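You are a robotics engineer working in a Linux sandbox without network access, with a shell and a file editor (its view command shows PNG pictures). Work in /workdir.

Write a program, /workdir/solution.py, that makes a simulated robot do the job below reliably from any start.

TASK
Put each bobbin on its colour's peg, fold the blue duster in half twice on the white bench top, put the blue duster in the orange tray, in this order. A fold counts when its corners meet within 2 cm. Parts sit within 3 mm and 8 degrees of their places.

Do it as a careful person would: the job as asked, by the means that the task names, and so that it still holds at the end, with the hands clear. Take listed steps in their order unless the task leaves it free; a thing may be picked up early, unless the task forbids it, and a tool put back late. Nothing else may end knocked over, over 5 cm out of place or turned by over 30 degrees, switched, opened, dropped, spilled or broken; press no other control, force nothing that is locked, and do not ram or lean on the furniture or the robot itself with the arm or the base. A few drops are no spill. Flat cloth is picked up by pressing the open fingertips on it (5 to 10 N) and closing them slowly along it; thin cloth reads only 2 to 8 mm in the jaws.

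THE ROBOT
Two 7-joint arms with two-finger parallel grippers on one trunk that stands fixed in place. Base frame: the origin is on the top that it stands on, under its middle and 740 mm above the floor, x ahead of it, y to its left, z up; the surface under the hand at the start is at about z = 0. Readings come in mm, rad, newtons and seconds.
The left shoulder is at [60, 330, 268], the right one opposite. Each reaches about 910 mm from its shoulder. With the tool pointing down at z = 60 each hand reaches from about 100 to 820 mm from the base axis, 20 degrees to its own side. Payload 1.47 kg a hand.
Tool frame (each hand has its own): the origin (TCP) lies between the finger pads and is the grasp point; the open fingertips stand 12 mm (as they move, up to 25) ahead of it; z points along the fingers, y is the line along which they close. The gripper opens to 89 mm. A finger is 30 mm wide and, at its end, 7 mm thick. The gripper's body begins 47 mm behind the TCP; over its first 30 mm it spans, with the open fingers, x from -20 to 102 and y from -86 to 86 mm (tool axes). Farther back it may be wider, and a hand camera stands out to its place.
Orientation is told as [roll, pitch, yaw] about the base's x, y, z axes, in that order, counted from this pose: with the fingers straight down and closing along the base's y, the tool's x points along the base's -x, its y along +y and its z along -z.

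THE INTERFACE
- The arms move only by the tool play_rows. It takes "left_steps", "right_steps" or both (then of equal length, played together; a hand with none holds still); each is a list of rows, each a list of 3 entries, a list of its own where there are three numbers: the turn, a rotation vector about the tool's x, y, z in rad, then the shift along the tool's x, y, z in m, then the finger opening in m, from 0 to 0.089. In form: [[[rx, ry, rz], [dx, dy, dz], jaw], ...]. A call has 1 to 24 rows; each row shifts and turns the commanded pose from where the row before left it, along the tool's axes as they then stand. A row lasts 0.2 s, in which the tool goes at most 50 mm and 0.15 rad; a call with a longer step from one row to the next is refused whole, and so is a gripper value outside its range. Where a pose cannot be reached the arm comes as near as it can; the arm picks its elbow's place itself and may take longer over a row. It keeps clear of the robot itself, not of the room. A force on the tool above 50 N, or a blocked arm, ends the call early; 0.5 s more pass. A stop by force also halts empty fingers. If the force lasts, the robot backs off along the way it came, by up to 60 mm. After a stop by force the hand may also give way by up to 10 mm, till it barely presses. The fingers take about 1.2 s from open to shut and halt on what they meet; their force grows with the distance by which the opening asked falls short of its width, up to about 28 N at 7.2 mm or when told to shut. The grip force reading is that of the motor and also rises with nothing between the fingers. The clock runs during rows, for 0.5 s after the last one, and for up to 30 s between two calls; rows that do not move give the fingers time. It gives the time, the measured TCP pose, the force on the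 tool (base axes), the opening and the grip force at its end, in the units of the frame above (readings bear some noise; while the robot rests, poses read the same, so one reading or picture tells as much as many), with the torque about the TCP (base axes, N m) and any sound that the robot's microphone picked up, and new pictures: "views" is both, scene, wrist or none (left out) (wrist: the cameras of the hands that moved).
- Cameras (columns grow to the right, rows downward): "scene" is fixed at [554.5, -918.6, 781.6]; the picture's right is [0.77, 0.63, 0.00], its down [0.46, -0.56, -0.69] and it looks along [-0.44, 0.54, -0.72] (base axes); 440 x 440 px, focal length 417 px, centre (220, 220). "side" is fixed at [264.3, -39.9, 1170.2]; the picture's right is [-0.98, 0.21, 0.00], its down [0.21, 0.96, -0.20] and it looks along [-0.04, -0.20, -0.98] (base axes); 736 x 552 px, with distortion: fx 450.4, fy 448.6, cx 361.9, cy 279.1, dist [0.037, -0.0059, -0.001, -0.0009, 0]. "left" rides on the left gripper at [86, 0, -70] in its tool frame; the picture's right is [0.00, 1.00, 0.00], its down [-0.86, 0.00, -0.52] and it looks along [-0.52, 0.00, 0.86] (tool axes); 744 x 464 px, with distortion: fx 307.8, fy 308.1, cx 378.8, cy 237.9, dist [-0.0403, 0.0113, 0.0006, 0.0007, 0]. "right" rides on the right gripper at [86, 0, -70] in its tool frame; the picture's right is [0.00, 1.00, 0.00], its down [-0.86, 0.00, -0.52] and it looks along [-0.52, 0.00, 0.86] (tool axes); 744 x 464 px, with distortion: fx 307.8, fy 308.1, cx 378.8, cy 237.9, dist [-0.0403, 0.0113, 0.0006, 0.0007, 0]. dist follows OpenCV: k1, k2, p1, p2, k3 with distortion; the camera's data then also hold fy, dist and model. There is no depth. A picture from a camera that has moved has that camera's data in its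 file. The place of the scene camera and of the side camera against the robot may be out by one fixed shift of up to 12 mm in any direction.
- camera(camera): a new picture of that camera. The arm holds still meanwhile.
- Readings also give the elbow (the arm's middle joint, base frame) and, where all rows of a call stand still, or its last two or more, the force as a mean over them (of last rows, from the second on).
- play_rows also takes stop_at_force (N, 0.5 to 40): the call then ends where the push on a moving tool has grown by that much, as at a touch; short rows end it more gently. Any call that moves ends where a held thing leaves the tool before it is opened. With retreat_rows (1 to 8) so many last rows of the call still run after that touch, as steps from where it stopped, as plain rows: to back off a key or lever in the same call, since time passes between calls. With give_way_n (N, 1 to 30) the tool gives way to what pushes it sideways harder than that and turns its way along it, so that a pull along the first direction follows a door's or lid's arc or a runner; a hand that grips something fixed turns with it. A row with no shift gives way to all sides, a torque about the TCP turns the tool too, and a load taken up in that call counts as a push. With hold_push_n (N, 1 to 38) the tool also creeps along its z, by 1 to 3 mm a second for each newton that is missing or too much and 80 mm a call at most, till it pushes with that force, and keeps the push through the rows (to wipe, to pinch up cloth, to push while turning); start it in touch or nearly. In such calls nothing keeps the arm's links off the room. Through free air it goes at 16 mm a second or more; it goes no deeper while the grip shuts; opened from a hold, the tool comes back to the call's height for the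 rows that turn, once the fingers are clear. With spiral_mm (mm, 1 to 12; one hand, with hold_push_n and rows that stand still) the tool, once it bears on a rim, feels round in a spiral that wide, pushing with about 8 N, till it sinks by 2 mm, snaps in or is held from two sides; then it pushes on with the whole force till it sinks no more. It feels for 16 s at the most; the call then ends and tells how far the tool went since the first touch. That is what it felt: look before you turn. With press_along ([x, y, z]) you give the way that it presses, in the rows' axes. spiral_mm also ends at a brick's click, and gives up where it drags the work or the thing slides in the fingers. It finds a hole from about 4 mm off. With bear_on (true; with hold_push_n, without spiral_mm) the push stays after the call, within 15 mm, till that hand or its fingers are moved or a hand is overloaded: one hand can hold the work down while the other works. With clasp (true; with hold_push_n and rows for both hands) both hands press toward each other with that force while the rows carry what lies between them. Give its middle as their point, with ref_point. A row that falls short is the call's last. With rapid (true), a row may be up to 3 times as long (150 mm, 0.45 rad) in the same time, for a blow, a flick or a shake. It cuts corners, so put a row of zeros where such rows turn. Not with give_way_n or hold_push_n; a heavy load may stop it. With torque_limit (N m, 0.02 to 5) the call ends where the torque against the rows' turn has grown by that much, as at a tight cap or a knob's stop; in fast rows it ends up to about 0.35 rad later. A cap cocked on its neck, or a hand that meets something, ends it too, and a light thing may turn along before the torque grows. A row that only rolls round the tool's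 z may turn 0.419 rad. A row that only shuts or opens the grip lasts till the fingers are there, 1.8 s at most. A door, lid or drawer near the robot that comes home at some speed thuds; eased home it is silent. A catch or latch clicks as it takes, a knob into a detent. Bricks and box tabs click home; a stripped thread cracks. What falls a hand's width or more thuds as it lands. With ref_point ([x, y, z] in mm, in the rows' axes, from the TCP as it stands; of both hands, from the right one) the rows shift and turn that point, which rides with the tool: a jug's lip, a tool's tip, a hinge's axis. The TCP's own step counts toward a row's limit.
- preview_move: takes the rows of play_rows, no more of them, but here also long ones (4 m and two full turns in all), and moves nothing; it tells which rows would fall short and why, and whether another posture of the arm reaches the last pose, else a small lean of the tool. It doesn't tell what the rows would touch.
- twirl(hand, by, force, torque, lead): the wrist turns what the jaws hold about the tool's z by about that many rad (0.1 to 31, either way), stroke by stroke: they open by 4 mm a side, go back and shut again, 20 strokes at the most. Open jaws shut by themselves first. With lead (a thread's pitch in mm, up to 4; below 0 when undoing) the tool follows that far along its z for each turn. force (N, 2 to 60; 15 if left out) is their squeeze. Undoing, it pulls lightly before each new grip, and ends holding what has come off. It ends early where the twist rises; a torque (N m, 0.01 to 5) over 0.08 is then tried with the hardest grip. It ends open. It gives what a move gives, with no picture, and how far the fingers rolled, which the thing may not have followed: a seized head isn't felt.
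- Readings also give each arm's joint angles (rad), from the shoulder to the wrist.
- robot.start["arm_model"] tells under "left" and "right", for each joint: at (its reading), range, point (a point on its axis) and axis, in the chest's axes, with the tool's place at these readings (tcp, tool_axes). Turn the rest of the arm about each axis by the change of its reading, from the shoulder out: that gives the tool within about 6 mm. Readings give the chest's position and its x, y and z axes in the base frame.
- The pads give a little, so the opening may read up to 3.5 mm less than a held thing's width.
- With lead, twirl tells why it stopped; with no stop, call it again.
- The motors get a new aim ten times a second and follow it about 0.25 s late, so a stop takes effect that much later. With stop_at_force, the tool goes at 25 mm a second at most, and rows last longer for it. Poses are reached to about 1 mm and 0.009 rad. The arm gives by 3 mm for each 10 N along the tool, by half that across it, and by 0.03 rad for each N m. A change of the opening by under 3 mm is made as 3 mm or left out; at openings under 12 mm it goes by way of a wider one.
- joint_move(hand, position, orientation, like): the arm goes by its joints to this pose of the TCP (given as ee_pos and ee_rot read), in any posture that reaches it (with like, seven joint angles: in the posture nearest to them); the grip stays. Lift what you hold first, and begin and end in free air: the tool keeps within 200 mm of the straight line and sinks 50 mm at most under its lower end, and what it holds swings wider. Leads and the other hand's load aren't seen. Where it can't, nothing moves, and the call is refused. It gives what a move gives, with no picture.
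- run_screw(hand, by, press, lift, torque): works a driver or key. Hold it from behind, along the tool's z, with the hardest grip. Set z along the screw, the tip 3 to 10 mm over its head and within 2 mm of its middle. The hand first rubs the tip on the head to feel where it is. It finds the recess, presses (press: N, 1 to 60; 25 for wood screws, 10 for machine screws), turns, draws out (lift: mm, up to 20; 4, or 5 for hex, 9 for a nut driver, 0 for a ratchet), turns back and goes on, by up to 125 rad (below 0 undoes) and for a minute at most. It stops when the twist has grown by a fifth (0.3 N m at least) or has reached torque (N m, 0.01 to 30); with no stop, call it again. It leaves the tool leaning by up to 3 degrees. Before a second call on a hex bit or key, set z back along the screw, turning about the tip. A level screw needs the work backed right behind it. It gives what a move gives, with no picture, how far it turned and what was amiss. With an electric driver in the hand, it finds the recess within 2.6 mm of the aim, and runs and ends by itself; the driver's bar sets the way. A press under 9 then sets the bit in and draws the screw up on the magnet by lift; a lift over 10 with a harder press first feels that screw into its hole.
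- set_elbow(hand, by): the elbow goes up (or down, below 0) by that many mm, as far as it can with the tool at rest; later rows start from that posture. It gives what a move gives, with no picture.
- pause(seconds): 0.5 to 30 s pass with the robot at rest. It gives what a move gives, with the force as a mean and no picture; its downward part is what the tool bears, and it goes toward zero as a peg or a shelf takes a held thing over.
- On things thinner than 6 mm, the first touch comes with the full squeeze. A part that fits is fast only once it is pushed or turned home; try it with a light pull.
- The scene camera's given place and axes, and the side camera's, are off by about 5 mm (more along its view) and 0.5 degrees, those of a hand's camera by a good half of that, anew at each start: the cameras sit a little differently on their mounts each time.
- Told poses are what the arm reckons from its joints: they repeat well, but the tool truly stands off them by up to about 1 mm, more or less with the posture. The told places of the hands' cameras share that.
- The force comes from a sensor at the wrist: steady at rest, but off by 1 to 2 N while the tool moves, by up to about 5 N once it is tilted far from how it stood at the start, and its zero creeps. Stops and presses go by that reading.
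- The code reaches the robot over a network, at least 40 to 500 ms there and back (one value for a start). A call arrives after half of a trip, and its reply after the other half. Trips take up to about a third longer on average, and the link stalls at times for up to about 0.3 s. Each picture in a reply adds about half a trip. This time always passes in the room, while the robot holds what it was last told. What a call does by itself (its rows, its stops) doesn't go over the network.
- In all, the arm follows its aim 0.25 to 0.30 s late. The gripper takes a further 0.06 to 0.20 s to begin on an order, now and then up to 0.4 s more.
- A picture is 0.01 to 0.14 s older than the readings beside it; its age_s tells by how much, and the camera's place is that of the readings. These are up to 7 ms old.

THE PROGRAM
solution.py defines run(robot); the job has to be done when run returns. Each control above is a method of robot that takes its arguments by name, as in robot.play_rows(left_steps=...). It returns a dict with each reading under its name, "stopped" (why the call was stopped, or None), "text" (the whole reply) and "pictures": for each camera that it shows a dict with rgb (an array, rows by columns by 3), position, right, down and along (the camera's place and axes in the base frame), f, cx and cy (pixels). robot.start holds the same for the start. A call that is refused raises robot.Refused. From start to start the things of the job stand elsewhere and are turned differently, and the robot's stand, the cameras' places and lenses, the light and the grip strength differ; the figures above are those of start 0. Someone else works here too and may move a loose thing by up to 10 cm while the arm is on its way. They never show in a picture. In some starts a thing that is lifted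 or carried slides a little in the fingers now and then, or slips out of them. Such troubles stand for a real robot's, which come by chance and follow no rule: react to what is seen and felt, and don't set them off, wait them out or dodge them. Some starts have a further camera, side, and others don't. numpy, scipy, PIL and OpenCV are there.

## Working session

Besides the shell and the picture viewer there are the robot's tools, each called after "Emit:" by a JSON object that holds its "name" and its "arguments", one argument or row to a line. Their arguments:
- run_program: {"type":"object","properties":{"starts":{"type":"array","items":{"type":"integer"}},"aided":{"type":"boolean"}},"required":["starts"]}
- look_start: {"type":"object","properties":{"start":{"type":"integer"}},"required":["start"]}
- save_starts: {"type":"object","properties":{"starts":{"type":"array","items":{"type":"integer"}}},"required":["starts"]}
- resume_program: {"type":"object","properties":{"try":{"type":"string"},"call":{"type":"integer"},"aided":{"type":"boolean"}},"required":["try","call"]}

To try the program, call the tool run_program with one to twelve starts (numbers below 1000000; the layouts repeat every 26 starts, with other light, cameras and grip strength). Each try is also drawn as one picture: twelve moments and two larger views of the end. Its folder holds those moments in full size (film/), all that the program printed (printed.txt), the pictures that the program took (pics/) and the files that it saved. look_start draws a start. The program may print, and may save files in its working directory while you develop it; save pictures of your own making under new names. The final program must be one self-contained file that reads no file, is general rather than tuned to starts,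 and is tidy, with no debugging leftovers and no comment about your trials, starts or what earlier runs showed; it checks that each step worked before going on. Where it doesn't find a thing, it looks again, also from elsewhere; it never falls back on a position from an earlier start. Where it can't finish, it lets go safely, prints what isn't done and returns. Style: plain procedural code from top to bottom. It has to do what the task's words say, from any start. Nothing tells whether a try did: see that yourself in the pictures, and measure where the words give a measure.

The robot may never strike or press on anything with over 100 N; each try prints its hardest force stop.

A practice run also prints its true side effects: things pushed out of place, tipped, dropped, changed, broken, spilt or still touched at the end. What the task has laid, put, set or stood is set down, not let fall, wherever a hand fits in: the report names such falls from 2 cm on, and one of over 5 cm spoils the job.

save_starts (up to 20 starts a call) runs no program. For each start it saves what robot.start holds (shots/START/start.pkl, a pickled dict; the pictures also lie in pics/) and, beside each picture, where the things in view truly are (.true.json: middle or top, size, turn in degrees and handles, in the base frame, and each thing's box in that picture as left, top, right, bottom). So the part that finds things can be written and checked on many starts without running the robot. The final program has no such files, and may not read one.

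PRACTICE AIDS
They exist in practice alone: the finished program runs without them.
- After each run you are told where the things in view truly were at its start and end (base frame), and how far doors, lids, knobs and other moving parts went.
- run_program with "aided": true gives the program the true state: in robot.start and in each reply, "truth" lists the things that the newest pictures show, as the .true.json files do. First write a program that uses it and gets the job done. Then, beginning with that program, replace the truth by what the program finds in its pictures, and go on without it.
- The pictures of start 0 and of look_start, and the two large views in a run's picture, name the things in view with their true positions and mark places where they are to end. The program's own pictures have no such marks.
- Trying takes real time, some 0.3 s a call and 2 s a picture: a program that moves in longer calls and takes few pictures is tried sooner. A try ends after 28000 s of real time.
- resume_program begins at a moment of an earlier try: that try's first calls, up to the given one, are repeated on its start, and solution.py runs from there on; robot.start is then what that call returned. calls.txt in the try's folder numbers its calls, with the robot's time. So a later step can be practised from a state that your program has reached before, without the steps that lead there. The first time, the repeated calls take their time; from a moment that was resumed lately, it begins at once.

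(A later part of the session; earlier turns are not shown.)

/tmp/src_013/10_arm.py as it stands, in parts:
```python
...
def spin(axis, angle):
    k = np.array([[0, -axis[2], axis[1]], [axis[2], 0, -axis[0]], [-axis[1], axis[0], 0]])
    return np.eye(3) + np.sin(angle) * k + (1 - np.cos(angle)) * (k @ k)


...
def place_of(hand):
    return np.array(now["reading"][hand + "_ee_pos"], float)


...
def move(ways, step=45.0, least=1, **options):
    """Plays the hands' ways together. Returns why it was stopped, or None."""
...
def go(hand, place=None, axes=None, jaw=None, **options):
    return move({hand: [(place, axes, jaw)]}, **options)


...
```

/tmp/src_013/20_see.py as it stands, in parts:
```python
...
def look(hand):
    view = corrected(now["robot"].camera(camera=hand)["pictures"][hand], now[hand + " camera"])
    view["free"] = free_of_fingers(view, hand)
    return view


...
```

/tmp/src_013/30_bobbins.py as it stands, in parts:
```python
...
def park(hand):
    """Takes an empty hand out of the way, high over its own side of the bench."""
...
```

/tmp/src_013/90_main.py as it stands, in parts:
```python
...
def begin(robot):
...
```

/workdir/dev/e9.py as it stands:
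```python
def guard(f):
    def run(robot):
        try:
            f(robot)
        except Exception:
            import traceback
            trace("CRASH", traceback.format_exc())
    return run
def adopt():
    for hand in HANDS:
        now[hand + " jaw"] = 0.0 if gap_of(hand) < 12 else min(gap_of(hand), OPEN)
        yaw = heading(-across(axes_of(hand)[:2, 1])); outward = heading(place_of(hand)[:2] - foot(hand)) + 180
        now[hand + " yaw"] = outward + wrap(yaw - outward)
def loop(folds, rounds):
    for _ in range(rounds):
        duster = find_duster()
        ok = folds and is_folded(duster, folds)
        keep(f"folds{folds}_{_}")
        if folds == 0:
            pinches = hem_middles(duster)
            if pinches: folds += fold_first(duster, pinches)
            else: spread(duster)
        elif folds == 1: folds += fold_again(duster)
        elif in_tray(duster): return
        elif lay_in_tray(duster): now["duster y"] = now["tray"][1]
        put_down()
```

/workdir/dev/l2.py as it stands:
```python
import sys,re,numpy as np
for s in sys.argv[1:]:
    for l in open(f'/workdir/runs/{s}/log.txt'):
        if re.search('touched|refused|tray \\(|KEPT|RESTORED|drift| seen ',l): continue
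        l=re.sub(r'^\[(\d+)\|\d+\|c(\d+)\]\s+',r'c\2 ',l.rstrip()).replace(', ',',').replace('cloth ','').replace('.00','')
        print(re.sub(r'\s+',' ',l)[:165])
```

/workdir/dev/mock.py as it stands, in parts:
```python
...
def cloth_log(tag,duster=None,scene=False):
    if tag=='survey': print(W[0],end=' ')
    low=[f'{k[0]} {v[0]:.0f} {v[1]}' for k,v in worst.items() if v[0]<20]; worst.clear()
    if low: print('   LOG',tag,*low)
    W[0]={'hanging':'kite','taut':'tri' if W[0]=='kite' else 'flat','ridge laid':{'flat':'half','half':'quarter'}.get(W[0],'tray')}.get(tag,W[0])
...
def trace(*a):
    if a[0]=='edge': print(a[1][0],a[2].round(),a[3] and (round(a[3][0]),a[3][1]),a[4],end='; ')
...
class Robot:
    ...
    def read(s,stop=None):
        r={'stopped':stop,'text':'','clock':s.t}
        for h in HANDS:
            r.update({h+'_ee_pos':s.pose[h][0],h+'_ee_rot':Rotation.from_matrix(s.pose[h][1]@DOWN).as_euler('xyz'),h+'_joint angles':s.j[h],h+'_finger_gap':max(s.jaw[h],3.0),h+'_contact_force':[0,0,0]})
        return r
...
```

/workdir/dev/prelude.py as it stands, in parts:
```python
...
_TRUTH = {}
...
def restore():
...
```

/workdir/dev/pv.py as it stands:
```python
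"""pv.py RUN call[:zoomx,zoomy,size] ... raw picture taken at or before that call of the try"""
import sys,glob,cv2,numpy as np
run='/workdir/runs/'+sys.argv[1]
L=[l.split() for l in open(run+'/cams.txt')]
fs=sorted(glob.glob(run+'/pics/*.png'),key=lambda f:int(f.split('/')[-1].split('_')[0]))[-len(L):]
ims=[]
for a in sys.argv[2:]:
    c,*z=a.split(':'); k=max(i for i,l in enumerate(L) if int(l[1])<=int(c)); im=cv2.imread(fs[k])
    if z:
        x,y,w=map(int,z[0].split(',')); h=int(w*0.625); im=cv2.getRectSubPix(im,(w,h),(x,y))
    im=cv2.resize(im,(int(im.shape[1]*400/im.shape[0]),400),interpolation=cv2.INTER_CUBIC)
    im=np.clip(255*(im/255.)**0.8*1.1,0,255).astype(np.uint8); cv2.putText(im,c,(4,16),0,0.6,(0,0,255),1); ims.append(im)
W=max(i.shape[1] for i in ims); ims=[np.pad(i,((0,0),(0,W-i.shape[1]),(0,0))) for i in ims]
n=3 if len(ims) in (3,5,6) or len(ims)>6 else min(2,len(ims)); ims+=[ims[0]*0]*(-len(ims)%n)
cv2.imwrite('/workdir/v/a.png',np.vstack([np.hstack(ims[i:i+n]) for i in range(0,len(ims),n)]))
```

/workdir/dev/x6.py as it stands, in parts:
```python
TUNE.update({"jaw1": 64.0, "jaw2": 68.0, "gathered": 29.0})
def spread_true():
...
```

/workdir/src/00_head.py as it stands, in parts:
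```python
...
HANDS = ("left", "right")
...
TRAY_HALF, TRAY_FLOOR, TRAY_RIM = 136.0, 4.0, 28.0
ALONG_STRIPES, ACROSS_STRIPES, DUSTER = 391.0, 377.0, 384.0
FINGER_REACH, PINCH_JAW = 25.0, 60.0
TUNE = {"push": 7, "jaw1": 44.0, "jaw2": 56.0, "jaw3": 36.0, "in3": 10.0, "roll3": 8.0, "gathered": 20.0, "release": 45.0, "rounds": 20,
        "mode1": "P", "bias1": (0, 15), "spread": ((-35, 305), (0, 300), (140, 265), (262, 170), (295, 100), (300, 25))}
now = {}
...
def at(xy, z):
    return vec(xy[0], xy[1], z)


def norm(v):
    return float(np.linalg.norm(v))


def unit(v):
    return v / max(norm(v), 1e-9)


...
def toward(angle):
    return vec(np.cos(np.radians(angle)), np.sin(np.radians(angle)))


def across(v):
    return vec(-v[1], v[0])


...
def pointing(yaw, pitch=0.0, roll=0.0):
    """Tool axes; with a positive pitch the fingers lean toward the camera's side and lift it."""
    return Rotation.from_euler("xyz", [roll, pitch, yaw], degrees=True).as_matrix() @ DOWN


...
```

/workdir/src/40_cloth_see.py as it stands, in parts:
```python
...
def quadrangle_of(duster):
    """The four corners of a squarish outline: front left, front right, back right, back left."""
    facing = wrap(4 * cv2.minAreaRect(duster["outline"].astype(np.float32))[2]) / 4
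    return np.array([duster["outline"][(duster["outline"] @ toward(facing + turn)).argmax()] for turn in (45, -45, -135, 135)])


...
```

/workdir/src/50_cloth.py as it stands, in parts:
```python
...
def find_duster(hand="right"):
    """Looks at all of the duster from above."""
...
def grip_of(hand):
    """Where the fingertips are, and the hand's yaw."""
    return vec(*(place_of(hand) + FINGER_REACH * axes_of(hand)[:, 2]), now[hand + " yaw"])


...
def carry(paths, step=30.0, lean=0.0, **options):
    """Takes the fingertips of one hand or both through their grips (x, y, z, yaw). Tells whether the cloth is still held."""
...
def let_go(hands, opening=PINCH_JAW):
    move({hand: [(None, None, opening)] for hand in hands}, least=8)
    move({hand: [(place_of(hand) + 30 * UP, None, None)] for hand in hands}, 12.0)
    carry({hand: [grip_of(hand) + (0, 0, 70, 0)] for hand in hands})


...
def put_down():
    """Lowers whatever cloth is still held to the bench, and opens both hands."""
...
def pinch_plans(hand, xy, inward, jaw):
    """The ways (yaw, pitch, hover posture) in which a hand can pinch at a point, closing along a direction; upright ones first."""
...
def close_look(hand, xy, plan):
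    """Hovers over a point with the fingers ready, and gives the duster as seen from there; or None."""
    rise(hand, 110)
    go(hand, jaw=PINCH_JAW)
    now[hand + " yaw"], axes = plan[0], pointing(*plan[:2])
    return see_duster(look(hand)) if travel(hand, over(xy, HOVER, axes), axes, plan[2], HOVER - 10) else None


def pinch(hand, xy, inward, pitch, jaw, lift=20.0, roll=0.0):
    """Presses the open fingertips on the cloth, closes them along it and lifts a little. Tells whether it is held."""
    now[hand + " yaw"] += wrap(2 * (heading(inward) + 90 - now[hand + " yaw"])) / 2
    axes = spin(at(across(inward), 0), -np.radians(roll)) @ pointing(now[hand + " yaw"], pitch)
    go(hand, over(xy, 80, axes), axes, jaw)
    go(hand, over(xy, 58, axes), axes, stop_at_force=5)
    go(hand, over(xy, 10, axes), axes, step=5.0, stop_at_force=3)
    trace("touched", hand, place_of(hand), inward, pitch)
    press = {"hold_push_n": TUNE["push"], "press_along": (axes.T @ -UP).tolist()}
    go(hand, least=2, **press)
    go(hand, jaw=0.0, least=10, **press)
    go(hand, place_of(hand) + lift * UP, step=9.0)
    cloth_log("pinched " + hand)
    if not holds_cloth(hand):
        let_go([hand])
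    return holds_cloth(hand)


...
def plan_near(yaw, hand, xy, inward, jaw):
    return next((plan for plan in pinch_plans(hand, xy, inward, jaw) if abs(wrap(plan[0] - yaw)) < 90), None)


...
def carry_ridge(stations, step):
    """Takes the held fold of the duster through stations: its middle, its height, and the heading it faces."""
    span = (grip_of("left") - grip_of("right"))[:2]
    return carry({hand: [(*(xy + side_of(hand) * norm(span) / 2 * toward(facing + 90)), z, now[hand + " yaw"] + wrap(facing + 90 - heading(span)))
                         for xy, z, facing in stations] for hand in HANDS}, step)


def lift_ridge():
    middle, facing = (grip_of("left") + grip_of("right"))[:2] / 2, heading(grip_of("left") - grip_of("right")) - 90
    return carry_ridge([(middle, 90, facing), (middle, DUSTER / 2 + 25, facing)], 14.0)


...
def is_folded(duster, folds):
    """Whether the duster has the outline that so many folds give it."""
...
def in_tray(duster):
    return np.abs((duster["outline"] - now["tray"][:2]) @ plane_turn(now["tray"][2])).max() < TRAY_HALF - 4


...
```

View /workdir/v/a.png

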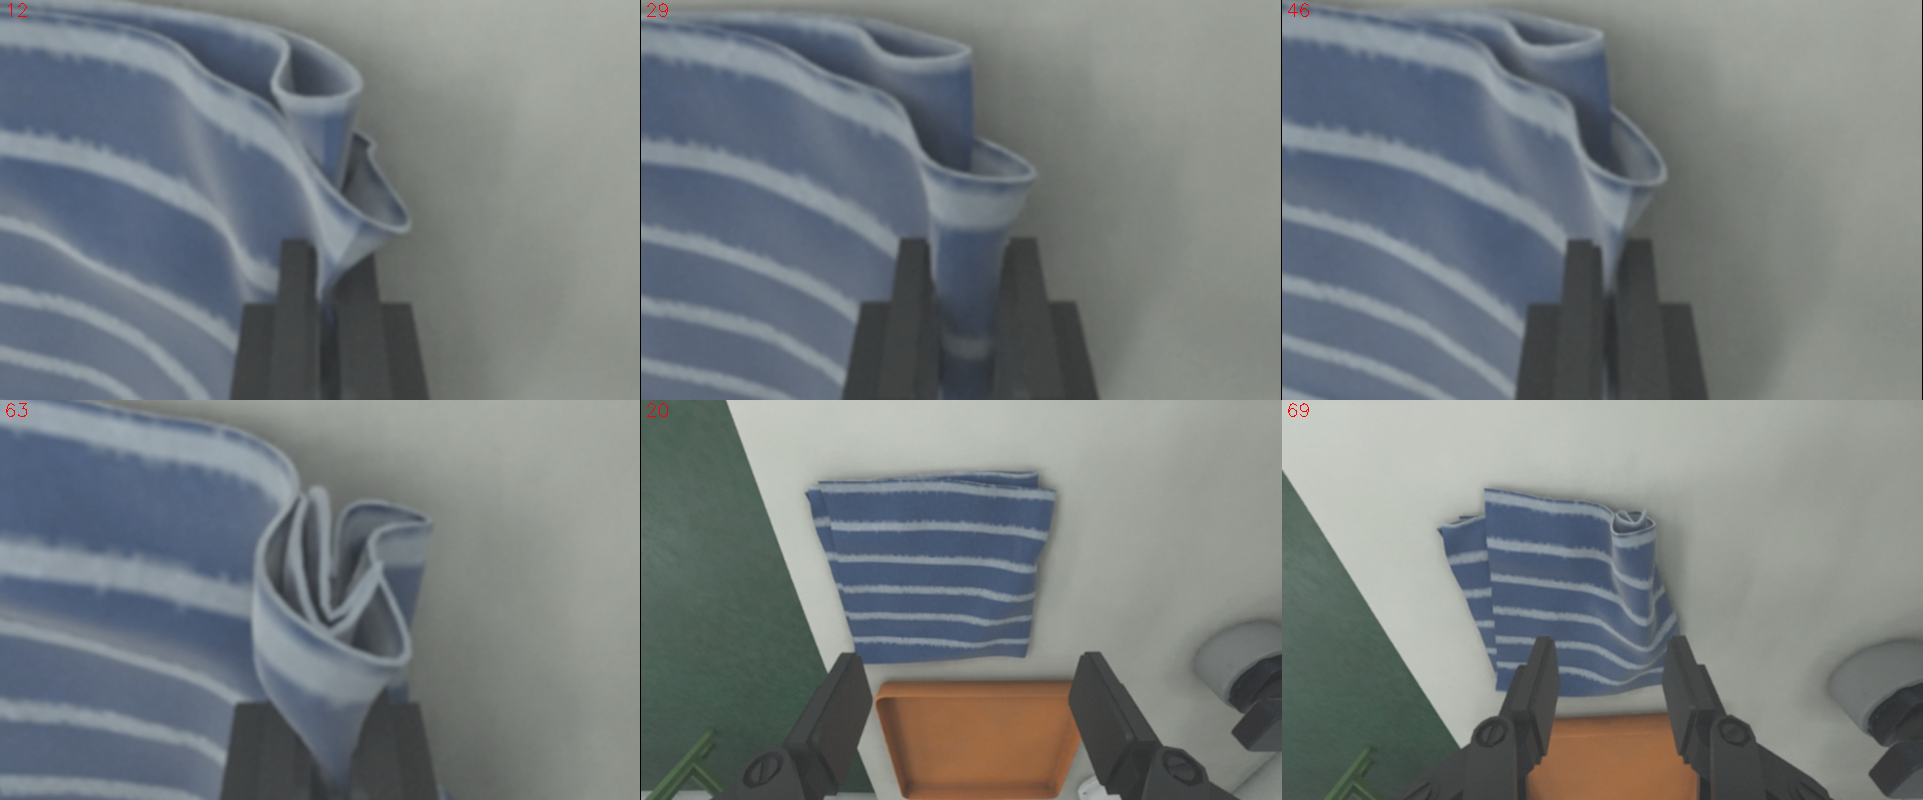

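```bash
cd /workdir && python3 - <<'EOF'
import re
p='src/50_cloth.py'; s=open(p).read()
s=s.replace('''def pinch(hand, xy, inward, pitch, jaw, lift=20.0, roll=0.0):''','''def pinch(hand, xy, inward, pitch, jaw, lift=20.0, follow=0.0):''')
s=s.replace('''    axes = spin(at(across(inward), 0), -np.radians(roll)) @ pointing(now[hand + " yaw"], pitch)
''','''    axes = pointing(now[hand + " yaw"], pitch)
''')
s=s.replace('''    go(hand, jaw=0.0, least=10, **press)
''','''    go(hand, place_of(hand) + at(follow * inward, 0), jaw=0.0, least=10, **press)
''')
open(p,'w').write(s)
p='src/00_head.py'; s=open(p).read()
s=s.replace('"jaw1": 44.0, "jaw2": 56.0','"jaw1": 64.0, "jaw2": 68.0').replace('"gathered": 20.0','"gathered": 29.0')
open(p,'w').write(s)
EOF
cat > dev/x7.py <<'EOF'
def spread_true():
    c = np.array(_TRUTH['blue duster']['own_corners'], float)
    return round(max(norm((a - b)[:2]) for a in c for b in c)), round(max(norm(a - b) for a in c for b in c))
def lay(duster, jaw=70.0):
    front_left, front_right, back_right, back_left = quadrangle_of(duster)
    ahead = unit(front_left - back_left); inward = -across(ahead)
    pinches = {"right": front_left - 28 * ahead + (jaw / 2 + 12) * inward, "left": back_left + 24 * ahead + (jaw / 2 + 12) * inward}
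    park("left")
    for hand, xy in pinches.items():
        plan = plan_near(180, hand, xy, inward, jaw)
        trace("plan", hand, xy, plan and plan[:2])
        close_look(hand, xy, plan)
        if not pinch(hand, xy, inward, plan[1], jaw, 8.0, jaw / 2 - 4): return
        if hand == "right": carry({hand: [grip_of(hand)]}, 10.0, lean=35.0)
    lift_ridge()
    carry_ridge([(now["tray"][:2], 300, now["tray"][2])], 22.0)
    edge = at(now["tray"][:2] + TRAY_HALF * toward(now["tray"][2]), TRAY_RIM); facing = now["tray"][2]
    depth, overhang, inside, floor = DUSTER / 2 - jaw - 12, 20.0, 40.0, TRAY_FLOOR
    arc = [(depth - overhang) * toward(angle) for angle in (90, 65, 42, 24)]
    path = [(-30, depth + 45), (-30, depth - overhang), *arc, (depth + inside - 25, floor - edge[2] + 45), (depth + inside, floor - edge[2] + 22)]
    stations = [(edge[:2] - back * toward(facing), edge[2] + z, facing) for back, z in path]
    carry_ridge(stations[:1], 20.0); cloth_log("hangs")
    carry_ridge(stations[1:], 14.0); cloth_log("laid"); look("left")
    move({hand: [(None, None, 50.0)] for hand in HANDS}, least=8); cloth_log("opened"); look("left")
    move({hand: [(place_of(hand) + at(-85 * toward(facing), 0), None, None)] for hand in HANDS}, 8.0); cloth_log("stroked"); look("left")
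    let_go(HANDS, 50.0)
@guard
def run(robot):
    begin(robot); restore(); adopt()
    d = find_duster(); lay(d); put_down(); now["duster y"] = now["tray"][1]
    d = find_duster(); is_folded(d, 2); trace("SPREAD", spread_true(), in_tray(d))
EOF
python3 build.py dev/e9.py dev/x7.py runs/020_start6/state_end.pkl
```

```text
runs/020_start6/state_end.pkl call [('336', '580.1', 'joint_move'), ('337', '580.3', 'camera')]
1800 lines
```

Emit:
{"name": "resume_program", "arguments": {
  "try": "020_start6",
  "call": 337,
  "aided": true
}}

```text
start 6: the program ran to its end; ended at 666 s after 53 calls; force stops 0; side effects: none; picture: runs/023_start6/film.png
truly, at the start (base frame, mm): bobbin holder middle [65.0, -575.0, 24.0], turned -81.0 degrees; red wire bobbin middle [318.0, -352.0, 23.0], turned 164.0 degrees; white wire bobbin middle [199.0, -453.0, 23.0], turned 115.0 degrees; green wire bobbin middle [412.0, -632.0, 23.0], turned 101.0 degrees; blue wire bobbin middle [197.0, -535.0, 23.0], turned -91.0 degrees; black wire bobbin middle [240.0, -322.0, 23.0], turned -150.0 degrees; yellow wire bobbin middle [413.0, -450.0, 23.0], turned 79.0 degrees; blue duster middle [370.0, -168.0, 22.0], its own corners [[358.0, -209.0, 1.0], [272.0, -123.0, 1.0], [432.0, -167.0, 1.0], [373.0, -247.0, 14.0]], 21% lying open; white bench top top [160.0, -210.0, 0.0], turned 90.0 degrees; cloth tray top [310.0, 175.0, 4.0], turned 90.0 degrees; orange tray middle [310.0, 175.0, 14.0], turned 90.0 degrees
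truly, at the end (base frame, mm): bobbin holder middle [65.0, -575.0, 24.0], turned -80.0 degrees; red wire bobbin middle [20.0, -514.0, 33.0], turned 66.0 degrees; white wire bobbin middle [32.0, -581.0, 33.0], turned 56.0 degrees; green wire bobbin middle [43.0, -647.0, 33.0], turned 54.0 degrees; blue wire bobbin middle [87.0, -502.0, 33.0], turned -115.0 degrees; black wire bobbin middle [99.0, -570.0, 33.0], turned 113.0 degrees; yellow wire bobbin middle [110.0, -637.0, 33.0], turned 20.0 degrees; blue duster middle [308.0, 169.0, 11.0], its own corners [[336.0, 48.0, 5.0], [410.0, 96.0, 14.0], [402.0, 72.0, 11.0], [396.0, 72.0, 13.0]], 27% lying open; white bench top top [160.0, -210.0, 0.0], turned 90.0 degrees; cloth tray top [310.0, 175.0, 4.0], turned 90.0 degrees; orange tray middle [310.0, 175.0, 14.0], turned 90.0 degrees
```

```bash
cd /workdir && python3 dev/l2.py 023_start6; awk '{printf "%s:%s ",$2,$3}' runs/023_start6/cams.txt
```

```text
c4 survey ((472,-185,17),(459,-190,1),(473,-184,10),(468,-189,7)) 0.26 top 21
c5 plan right [442.1 -44.1] (181.69,0)
c15 pinched right ((485,-170,9),(461,-201,1),(475,-195,10),(470,-199,7)) 0.22 top 38 r=[442,-75,9]/6.8
c16 plan left [295.8 -48.5] (181.69,0)
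c27 pinched left ((485,-174,9),(464,-203,1),(478,-197,10),(473,-201,7)) 0.20 top 44 l=[297,-79,8]/4.4 r=[444,-75,12]/6.4
c31 hangs ((457,55,106),(471,97,47),(455,84,53),(455,85,57)) 0.07 top 218 l=[480,250,184]/4.0 r=[478,106,183]/6.4
c33 laid ((335,49,5),(410,96,14),(401,72,10),(395,71,12)) 0.17 top 59 l=[298,250,26]/4.0 r=[298,106,27]/6.4
c36 opened ((336,48,5),(410,95,14),(401,72,11),(396,71,13)) 0.20 top 51 l=[298,250,26]/49.5 r=[298,106,27]/49.5
c39 stroked ((336,48,5),(410,96,14),(402,72,11),(396,72,13)) 0.27 top 39 l=[213,251,27]/49.5 r=[214,106,27]/49.5
c53 survey ((336,48,5),(410,96,14),(402,72,11),(396,72,13)) 0.27 top 41
c53 outline 2 ((401,245),(397,72),(191,90),(212,248)) [173.4 206.5 159.7 188.8] 1.19
c53 SPREAD (88,89) True
4:right 8:right 15:scene 20:left 27:scene 31:scene 33:scene 34:left 36:scene 37:left 39:scene 40:left 53:right 
```

```bash
cd /workdir && python3 dev/pv.py 023_start6 8 20 34 37 40 53
```

```text
(no output)
```

View /workdir/v/a.png

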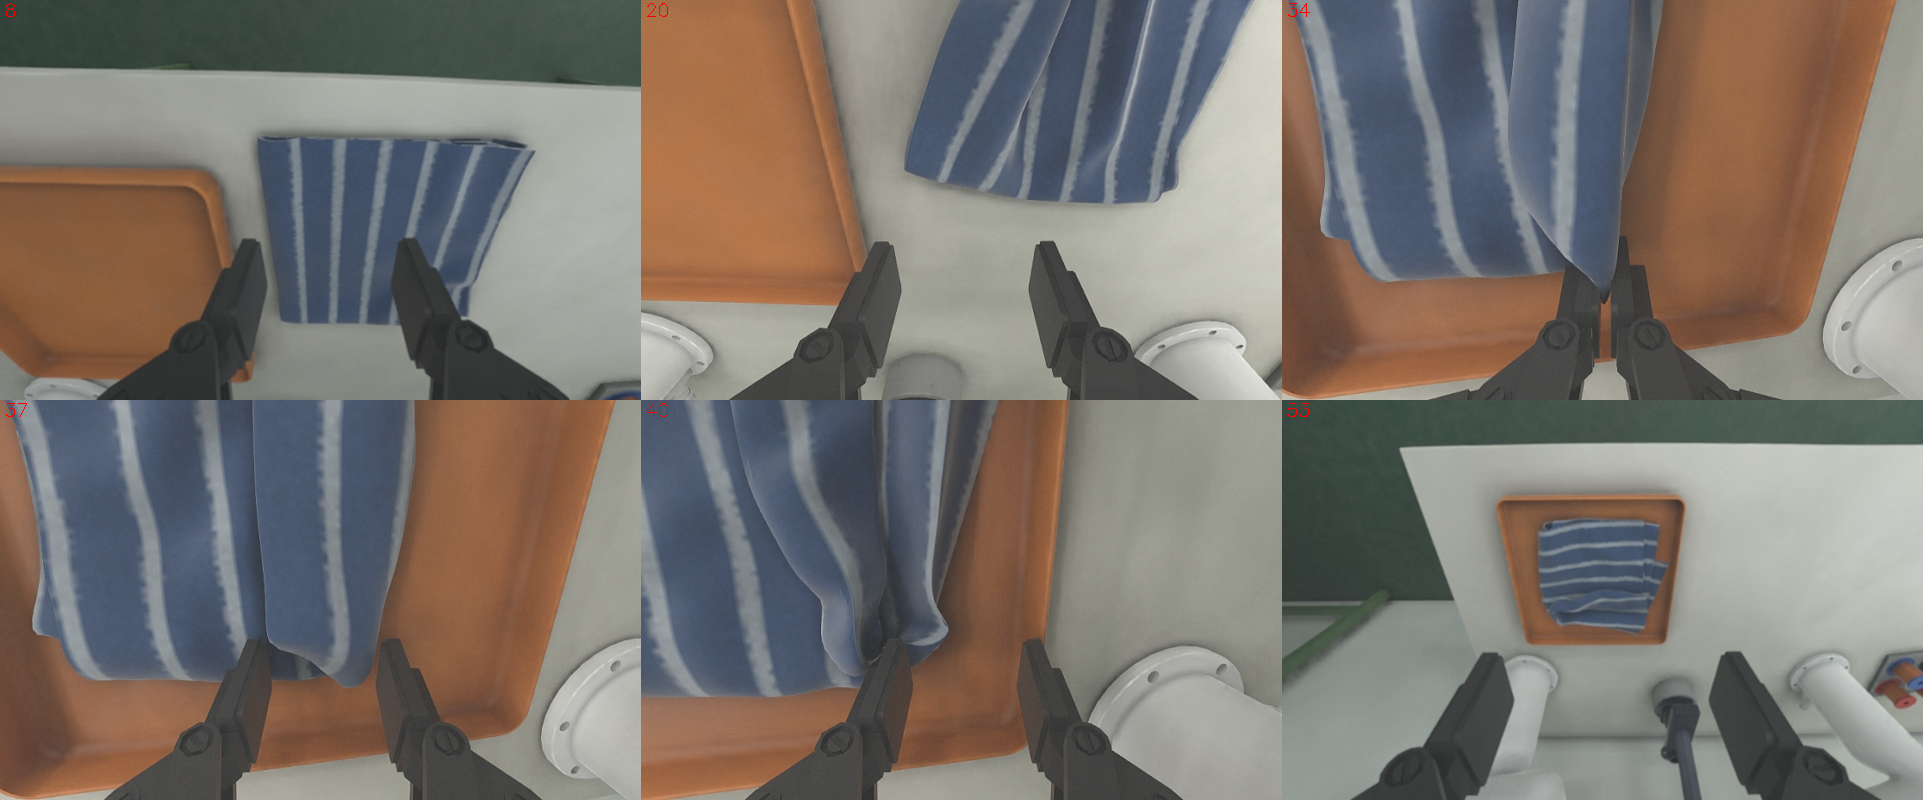

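```bash
cd /workdir && cat > dev/x8.py <<'EOF'
def spread_true():
    c = np.array(_TRUTH['blue duster']['own_corners'], float)
    return round(max(norm((a - b)[:2]) for a in c for b in c)), round(max(norm(a - b) for a in c for b in c))
def lay(duster):
    front_left, front_right, back_right, back_left = quadrangle_of(duster)
    inward = unit(front_right - back_left)
    xy = back_left + 24 * inward
    park("right")
    plan = next(pinch_plans("left", xy, inward, PINCH_JAW)); trace("plan", xy, plan[:2])
    close_look("left", xy, plan)
    if not pinch("left", xy, inward, plan[1], PINCH_JAW, 8.0): return
    yaw = now["left yaw"]; t = now["tray"][:2]
    way = toward(135)
    if MODE == "drag":
        path = [(*(xy + (20, 5)), 55, yaw), (*(t + (45, -60)), 60, yaw), (*(t + (25, 10)), 55, yaw), (*(t + 70 * way), 45, yaw), (*(t + 118 * way), 18, yaw)]
        carry({"left": [path[0]]}, 12.0); look("right")
        carry({"left": path[1:3]}, 12.0); cloth_log("mid"); look("right")
        carry({"left": path[3:]}, 12.0)
    else:
        carry({"left": [(*(xy + 60 * inward), 130, yaw), (*(xy + 130 * inward), 310, yaw)]}, 14.0); cloth_log("hangs"); look("right")
        carry({"left": [(*(t - 150 * way), 310, yaw), (*(t - 150 * way), 275, yaw), (*(t - 60 * way), 235, yaw), (*(t + 40 * way), 140, yaw), (*(t + 100 * way), 50, yaw), (*(t + 118 * way), 18, yaw)]}, 14.0)
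    cloth_log("laid")
    let_go(["left"], 45.0)
@guard
def run(robot):
    begin(robot); restore(); adopt()
    d = find_duster(); lay(d); put_down(); now["duster y"] = now["tray"][1]
    d = find_duster(); is_folded(d, 2); trace("SPREAD", spread_true(), in_tray(d))
MODE = "drag"
EOF
python3 build.py dev/e9.py dev/x8.py runs/020_start6/state_end.pkl
```

```text
runs/020_start6/state_end.pkl call [('336', '580.1', 'joint_move'), ('337', '580.3', 'camera')]
1798 lines
```

Emit:
{"name": "resume_program", "arguments": {
  "try": "020_start6",
  "call": 337,
  "aided": true
}}

```text
start 6: the program ran to its end; ended at 641 s after 35 calls; force stops 0; side effects: none; picture: runs/024_start6/film.png
truly, at the start (base frame, mm): bobbin holder middle [65.0, -575.0, 24.0], turned -81.0 degrees; red wire bobbin middle [318.0, -352.0, 23.0], turned 164.0 degrees; white wire bobbin middle [199.0, -453.0, 23.0], turned 115.0 degrees; green wire bobbin middle [412.0, -632.0, 23.0], turned 101.0 degrees; blue wire bobbin middle [197.0, -535.0, 23.0], turned -91.0 degrees; black wire bobbin middle [240.0, -322.0, 23.0], turned -150.0 degrees; yellow wire bobbin middle [413.0, -450.0, 23.0], turned 79.0 degrees; blue duster middle [370.0, -168.0, 22.0], its own corners [[358.0, -209.0, 1.0], [272.0, -123.0, 1.0], [432.0, -167.0, 1.0], [373.0, -247.0, 14.0]], 21% lying open; white bench top top [160.0, -210.0, 0.0], turned 90.0 degrees; cloth tray top [310.0, 175.0, 4.0], turned 90.0 degrees; orange tray middle [310.0, 175.0, 14.0], turned 90.0 degrees
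truly, at the end (base frame, mm): bobbin holder middle [65.0, -575.0, 24.0], turned -80.0 degrees; red wire bobbin middle [20.0, -514.0, 33.0], turned 66.0 degrees; white wire bobbin middle [32.0, -581.0, 33.0], turned 56.0 degrees; green wire bobbin middle [43.0, -647.0, 33.0], turned 54.0 degrees; blue wire bobbin middle [87.0, -502.0, 33.0], turned -115.0 degrees; black wire bobbin middle [99.0, -570.0, 33.0], turned 113.0 degrees; yellow wire bobbin middle [110.0, -637.0, 33.0], turned 20.0 degrees; blue duster middle [283.0, 184.0, 10.0], its own corners [[366.0, 101.0, 18.0], [350.0, 67.0, 6.0], [365.0, 80.0, 15.0], [366.0, 96.0, 7.0]], 26% lying open; white bench top top [160.0, -210.0, 0.0], turned 90.0 degrees; cloth tray top [310.0, 175.0, 4.0], turned 90.0 degrees; orange tray middle [310.0, 175.0, 14.0], turned 90.0 degrees
```

```bash
cd /workdir && python3 dev/l2.py 024_start6; awk '{printf "%s:%s ",$2,$3}' runs/024_start6/cams.txt; sed -i 's/^MODE = "drag"/MODE = "hang"/' dev/x8.py; python3 build.py dev/e9.py dev/x8.py runs/020_start6/state_end.pkl
```

```text
c4 survey ((472,-185,17),(459,-190,1),(473,-184,10),(468,-189,7)) 0.26 top 21
c5 plan [288.3 -18.2] (46.59,0)
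c16 pinched left ((454,-162,16),(446,-170,1),(460,-163,10),(455,-168,7)) 0.24 top 29 l=[289,-18,8]/4.0
c20 mid ((407,4,25),(379,-15,1),(399,-11,4),(405,7,8)) 0.23 top 75 l=[338,187,54]/4.0
c23 laid ((365,105,18),(350,70,6),(365,83,15),(365,100,7)) 0.24 top 36 l=[229,261,19]/4.0
c35 survey ((366,101,18),(350,67,6),(365,80,15),(366,96,7)) 0.26 top 35
c35 outline 2 ((384,266),(360,80),(164,118),(204,297)) [187.3 199. 183.3 182.5] 1.10
c35 SPREAD (38,39) False
4:right 9:left 16:scene 18:right 20:scene 21:right 23:scene 35:right runs/020_start6/state_end.pkl call [('336', '580.1', 'joint_move'), ('337', '580.3', 'camera')]
1798 lines
```

Emit:
{"name": "resume_program", "arguments": {
  "try": "020_start6",
  "call": 337,
  "aided": true
}}

```text
start 6: the program ran to its end; ended at 646 s after 35 calls; force stops 0; side effects: none; picture: runs/025_start6/film.png
truly, at the start (base frame, mm): bobbin holder middle [65.0, -575.0, 24.0], turned -81.0 degrees; red wire bobbin middle [318.0, -352.0, 23.0], turned 164.0 degrees; white wire bobbin middle [199.0, -453.0, 23.0], turned 115.0 degrees; green wire bobbin middle [412.0, -632.0, 23.0], turned 101.0 degrees; blue wire bobbin middle [197.0, -535.0, 23.0], turned -91.0 degrees; black wire bobbin middle [240.0, -322.0, 23.0], turned -150.0 degrees; yellow wire bobbin middle [413.0, -450.0, 23.0], turned 79.0 degrees; blue duster middle [370.0, -168.0, 22.0], its own corners [[358.0, -209.0, 1.0], [272.0, -123.0, 1.0], [432.0, -167.0, 1.0], [373.0, -247.0, 14.0]], 21% lying open; white bench top top [160.0, -210.0, 0.0], turned 90.0 degrees; cloth tray top [310.0, 175.0, 4.0], turned 90.0 degrees; orange tray middle [310.0, 175.0, 14.0], turned 90.0 degrees
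truly, at the end (base frame, mm): bobbin holder middle [65.0, -575.0, 24.0], turned -80.0 degrees; red wire bobbin middle [20.0, -514.0, 33.0], turned 66.0 degrees; white wire bobbin middle [32.0, -581.0, 33.0], turned 56.0 degrees; green wire bobbin middle [43.0, -647.0, 33.0], turned 54.0 degrees; blue wire bobbin middle [87.0, -502.0, 33.0], turned -115.0 degrees; black wire bobbin middle [99.0, -570.0, 33.0], turned 113.0 degrees; yellow wire bobbin middle [110.0, -637.0, 33.0], turned 20.0 degrees; blue duster middle [277.0, 189.0, 15.0], its own corners [[361.0, 112.0, 14.0], [345.0, 107.0, 6.0], [361.0, 107.0, 10.0], [351.0, 134.0, 5.0]], 23% lying open; white bench top top [160.0, -210.0, 0.0], turned 90.0 degrees; cloth tray top [310.0, 175.0, 4.0], turned 90.0 degrees; orange tray middle [310.0, 175.0, 14.0], turned 90.0 degrees
```

```bash
cd /workdir && python3 dev/l2.py 025_start6; awk '{printf "%s:%s ",$2,$3}' runs/025_start6/cams.txt
```

```text
c4 survey ((472,-185,17),(459,-190,1),(473,-184,10),(468,-189,7)) 0.26 top 21
c5 plan [287.1 -18.3] (46.92,0)
c16 pinched left ((453,-165,16),(443,-172,1),(457,-166,10),(453,-170,7)) 0.25 top 25 l=[288,-19,8]/4.0
c19 hangs ((402,-130,86),(382,-146,78),(396,-139,70),(394,-124,79)) 0.08 top 327 l=[383,-107,309]/4.0
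c23 laid ((359,117,15),(344,111,7),(359,113,13),(349,137,5)) 0.22 top 49 l=[231,264,19]/4.0
c35 survey ((361,112,14),(345,107,6),(361,107,10),(351,134,5)) 0.23 top 49
c35 outline 2 ((390,253),(353,105),(164,117),(197,302)) [153.1 188.5 188.5 198.8] 1.08
c35 SPREAD (29,29) False
4:right 9:left 16:scene 19:scene 20:right 23:scene 35:right 
```

```bash
cd /workdir && python3 dev/pv.py 024_start6 21 35:372,180,380 && cp v/a.png v/b.png && python3 dev/pv.py 025_start6 20 35:372,180,380 && python3 -c "
import cv2,numpy as np
a,b=cv2.imread('v/b.png'),cv2.imread('v/a.png'); w=min(a.shape[1],b.shape[1]); cv2.imwrite('v/a.png',np.vstack([a[:,:w],b[:,:w]]))"
```

```text
(no output)
```

View /workdir/v/a.png

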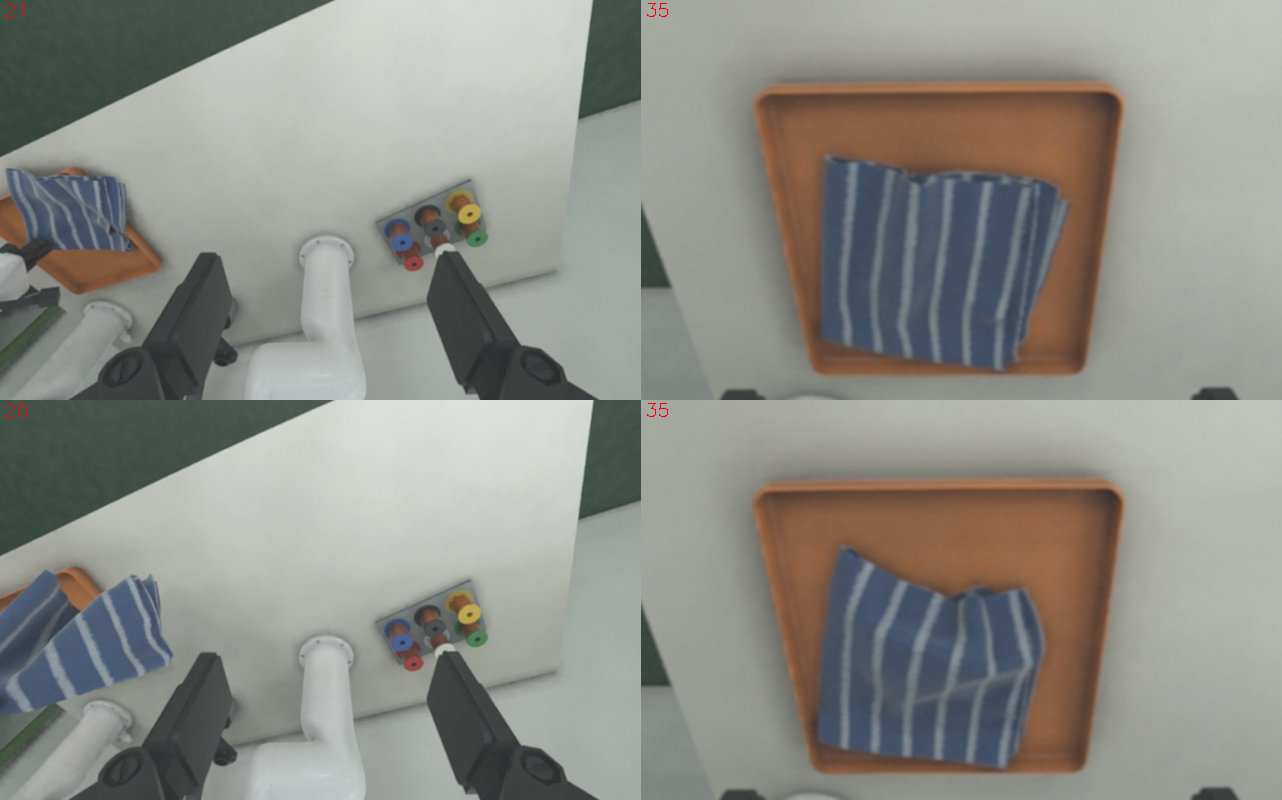

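```bash
cd /workdir && cat > dev/x9.py <<'EOF'
def spread_true():
    c = np.array(_TRUTH['blue duster']['own_corners'], float)
    return round(max(norm((a - b)[:2]) for a in c for b in c)), round(max(norm(a - b) for a in c for b in c))
def lay(duster, hand="right"):
    front_left, front_right, back_right, back_left = quadrangle_of(duster)
    inward = unit(back_left - front_right)
    xy = front_right + DEPTH * inward
    closing = across(inward) if MODE == "across" else inward
    plan = next(pinch_plans(hand, xy, closing, JAW)); trace("plan", xy, plan[:2])
    close_look(hand, xy, plan)
    if not pinch(hand, xy, closing, plan[1], JAW, 8.0): return
    look(hand)
    yaw = now[hand + " yaw"]; t = now["tray"][:2]
    way = toward(-45)
    carry({hand: [(*(xy + 40 * inward), 110, yaw), (*(xy + 100 * inward), 270, yaw)]}, 14.0); cloth_log("hangs"); look("left")
    carry({hand: [(*(t - 150 * way), 270, yaw)]}, 20.0)
    carry({hand: [(*(t - 150 * way), 235, yaw), (*(t - 70 * way), 195, yaw), (*(t + 10 * way), 120, yaw), (*(t + 60 * way), 50, yaw), (*(t + 80 * way), 20, yaw)]}, 14.0)
    cloth_log("laid")
    let_go([hand], 60.0)
@guard
def run(robot):
    begin(robot); restore(); adopt()
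    d = find_duster(); lay(d); put_down(); now["duster y"] = now["tray"][1]
    d = find_duster(); is_folded(d, 2); trace("SPREAD", spread_true(), in_tray(d))
MODE, DEPTH, JAW = "across", 62, 70
EOF
python3 build.py dev/e9.py dev/x9.py runs/020_start6/state_end.pkl
```

```text
runs/020_start6/state_end.pkl call [('336', '580.1', 'joint_move'), ('337', '580.3', 'camera')]
1794 lines
```

Emit:
{"name": "resume_program", "arguments": {
  "try": "020_start6",
  "call": 337,
  "aided": true
}}

```text
start 6: the program ran to its end; ended at 639 s after 34 calls; force stops 0; side effects: none; picture: runs/026_start6/film.png
truly, at the start (base frame, mm): bobbin holder middle [65.0, -575.0, 24.0], turned -81.0 degrees; red wire bobbin middle [318.0, -352.0, 23.0], turned 164.0 degrees; white wire bobbin middle [199.0, -453.0, 23.0], turned 115.0 degrees; green wire bobbin middle [412.0, -632.0, 23.0], turned 101.0 degrees; blue wire bobbin middle [197.0, -535.0, 23.0], turned -91.0 degrees; black wire bobbin middle [240.0, -322.0, 23.0], turned -150.0 degrees; yellow wire bobbin middle [413.0, -450.0, 23.0], turned 79.0 degrees; blue duster middle [370.0, -168.0, 22.0], its own corners [[358.0, -209.0, 1.0], [272.0, -123.0, 1.0], [432.0, -167.0, 1.0], [373.0, -247.0, 14.0]], 21% lying open; white bench top top [160.0, -210.0, 0.0], turned 90.0 degrees; cloth tray top [310.0, 175.0, 4.0], turned 90.0 degrees; orange tray middle [310.0, 175.0, 14.0], turned 90.0 degrees
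truly, at the end (base frame, mm): bobbin holder middle [65.0, -575.0, 24.0], turned -80.0 degrees; red wire bobbin middle [20.0, -514.0, 33.0], turned 66.0 degrees; white wire bobbin middle [32.0, -581.0, 33.0], turned 56.0 degrees; green wire bobbin middle [43.0, -647.0, 33.0], turned 54.0 degrees; blue wire bobbin middle [87.0, -502.0, 33.0], turned -115.0 degrees; black wire bobbin middle [99.0, -570.0, 33.0], turned 113.0 degrees; yellow wire bobbin middle [110.0, -637.0, 33.0], turned 20.0 degrees; blue duster middle [304.0, 175.0, 20.0], its own corners [[417.0, 71.0, 14.0], [306.0, 236.0, 6.0], [418.0, 101.0, 7.0], [415.0, 78.0, 5.0]], 22% lying open; white bench top top [160.0, -210.0, 0.0], turned 90.0 degrees; cloth tray top [310.0, 175.0, 4.0], turned 90.0 degrees; orange tray middle [310.0, 175.0, 14.0], turned 90.0 degrees
```

```bash
cd /workdir && python3 dev/l2.py 026_start6; awk '{printf "%s:%s ",$2,$3}' runs/026_start6/cams.txt; sed -i 's/^MODE, DEPTH, JAW = .*/MODE, DEPTH, JAW = "along", 64, 70/' dev/x9.py; python3 build.py dev/e9.py dev/x9.py runs/020_start6/state_end.pkl
```

```text
c4 survey ((472,-185,17),(459,-190,1),(473,-184,10),(468,-189,7)) 0.26 top 21
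c4 plan [ 423.7 -146.2] (136.59,0)
c14 pinched right ((473,-173,33),(467,-184,1),(472,-158,21),(471,-175,23)) 0.22 top 37 r=[424,-147,9]/4.8
c17 hangs ((401,-105,290),(395,-150,1),(403,-96,280),(398,-107,282)) 0.12 top 297 r=[352,-77,270]/4.8
c22 laid ((417,93,40),(306,236,6),(419,94,30),(415,90,33)) 0.19 top 66 r=[368,120,20]/4.8
c34 survey ((417,71,14),(306,236,6),(418,101,7),(415,78,5)) 0.22 top 65
c34 outline 2 ((405,247),(411,73),(186,172),(170,244)) [174.6 245.5 73.5 234.9] 1.26
c34 SPREAD (199,199) False
4:right 7:right 14:scene 15:right 17:scene 18:left 22:scene 34:right runs/020_start6/state_end.pkl call [('336', '580.1', 'joint_move'), ('337', '580.3', 'camera')]
1794 lines
```

Emit:
{"name": "resume_program", "arguments": {
  "try": "020_start6",
  "call": 337,
  "aided": true
}}

```text
start 6: the program ran to its end; ended at 640 s after 34 calls; force stops 0; side effects: none; picture: runs/027_start6/film.png
truly, at the start (base frame, mm): bobbin holder middle [65.0, -575.0, 24.0], turned -81.0 degrees; red wire bobbin middle [318.0, -352.0, 23.0], turned 164.0 degrees; white wire bobbin middle [199.0, -453.0, 23.0], turned 115.0 degrees; green wire bobbin middle [412.0, -632.0, 23.0], turned 101.0 degrees; blue wire bobbin middle [197.0, -535.0, 23.0], turned -91.0 degrees; black wire bobbin middle [240.0, -322.0, 23.0], turned -150.0 degrees; yellow wire bobbin middle [413.0, -450.0, 23.0], turned 79.0 degrees; blue duster middle [370.0, -168.0, 22.0], its own corners [[358.0, -209.0, 1.0], [272.0, -123.0, 1.0], [432.0, -167.0, 1.0], [373.0, -247.0, 14.0]], 21% lying open; white bench top top [160.0, -210.0, 0.0], turned 90.0 degrees; cloth tray top [310.0, 175.0, 4.0], turned 90.0 degrees; orange tray middle [310.0, 175.0, 14.0], turned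 90.0 degrees
truly, at the end (base frame, mm): bobbin holder middle [65.0, -575.0, 24.0], turned -80.0 degrees; red wire bobbin middle [20.0, -514.0, 33.0], turned 66.0 degrees; white wire bobbin middle [32.0, -581.0, 33.0], turned 56.0 degrees; green wire bobbin middle [43.0, -647.0, 33.0], turned 54.0 degrees; blue wire bobbin middle [87.0, -502.0, 33.0], turned -115.0 degrees; black wire bobbin middle [99.0, -570.0, 33.0], turned 113.0 degrees; yellow wire bobbin middle [110.0, -637.0, 33.0], turned 20.0 degrees; blue duster middle [275.0, 210.0, 19.0], its own corners [[409.0, 91.0, 8.0], [202.0, 113.0, 5.0], [221.0, 99.0, 12.0], [302.0, 195.0, 8.0]], 23% lying open; white bench top top [160.0, -210.0, 0.0], turned 90.0 degrees; cloth tray top [310.0, 175.0, 4.0], turned 90.0 degrees; orange tray middle [310.0, 175.0, 14.0], turned 90.0 degrees
```

```bash
cd /workdir && python3 dev/l2.py 027_start6; awk '{printf "%s:%s ",$2,$3}' runs/027_start6/cams.txt
```

```text
c4 survey ((472,-185,17),(459,-190,1),(473,-184,10),(468,-189,7)) 0.26 top 21
c4 plan [ 422.3 -144.8] (226.92,0)
c14 pinched right ((447,-161,18),(444,-180,1),(461,-181,6),(456,-182,9)) 0.23 top 34 r=[423,-145,10]/7.7
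c17 hangs ((365,-93,234),(419,-178,1),(437,-181,6),(446,-160,3)) 0.16 top 280 r=[350,-76,270]/7.3
c22 laid ((395,100,10),(202,113,5),(221,99,12),(302,195,8)) 0.22 top 59 r=[371,124,20]/7.3
c34 survey ((409,91,8),(202,113,5),(221,99,12),(302,195,8)) 0.23 top 58
c34 outline 2 ((270,334),(405,99),(216,101),(128,195)) [271.4 188.9 128.8 199.2] 1.07
c34 SPREAD (208,208) False
4:right 7:right 14:scene 15:right 17:scene 18:left 22:scene 34:right 
```

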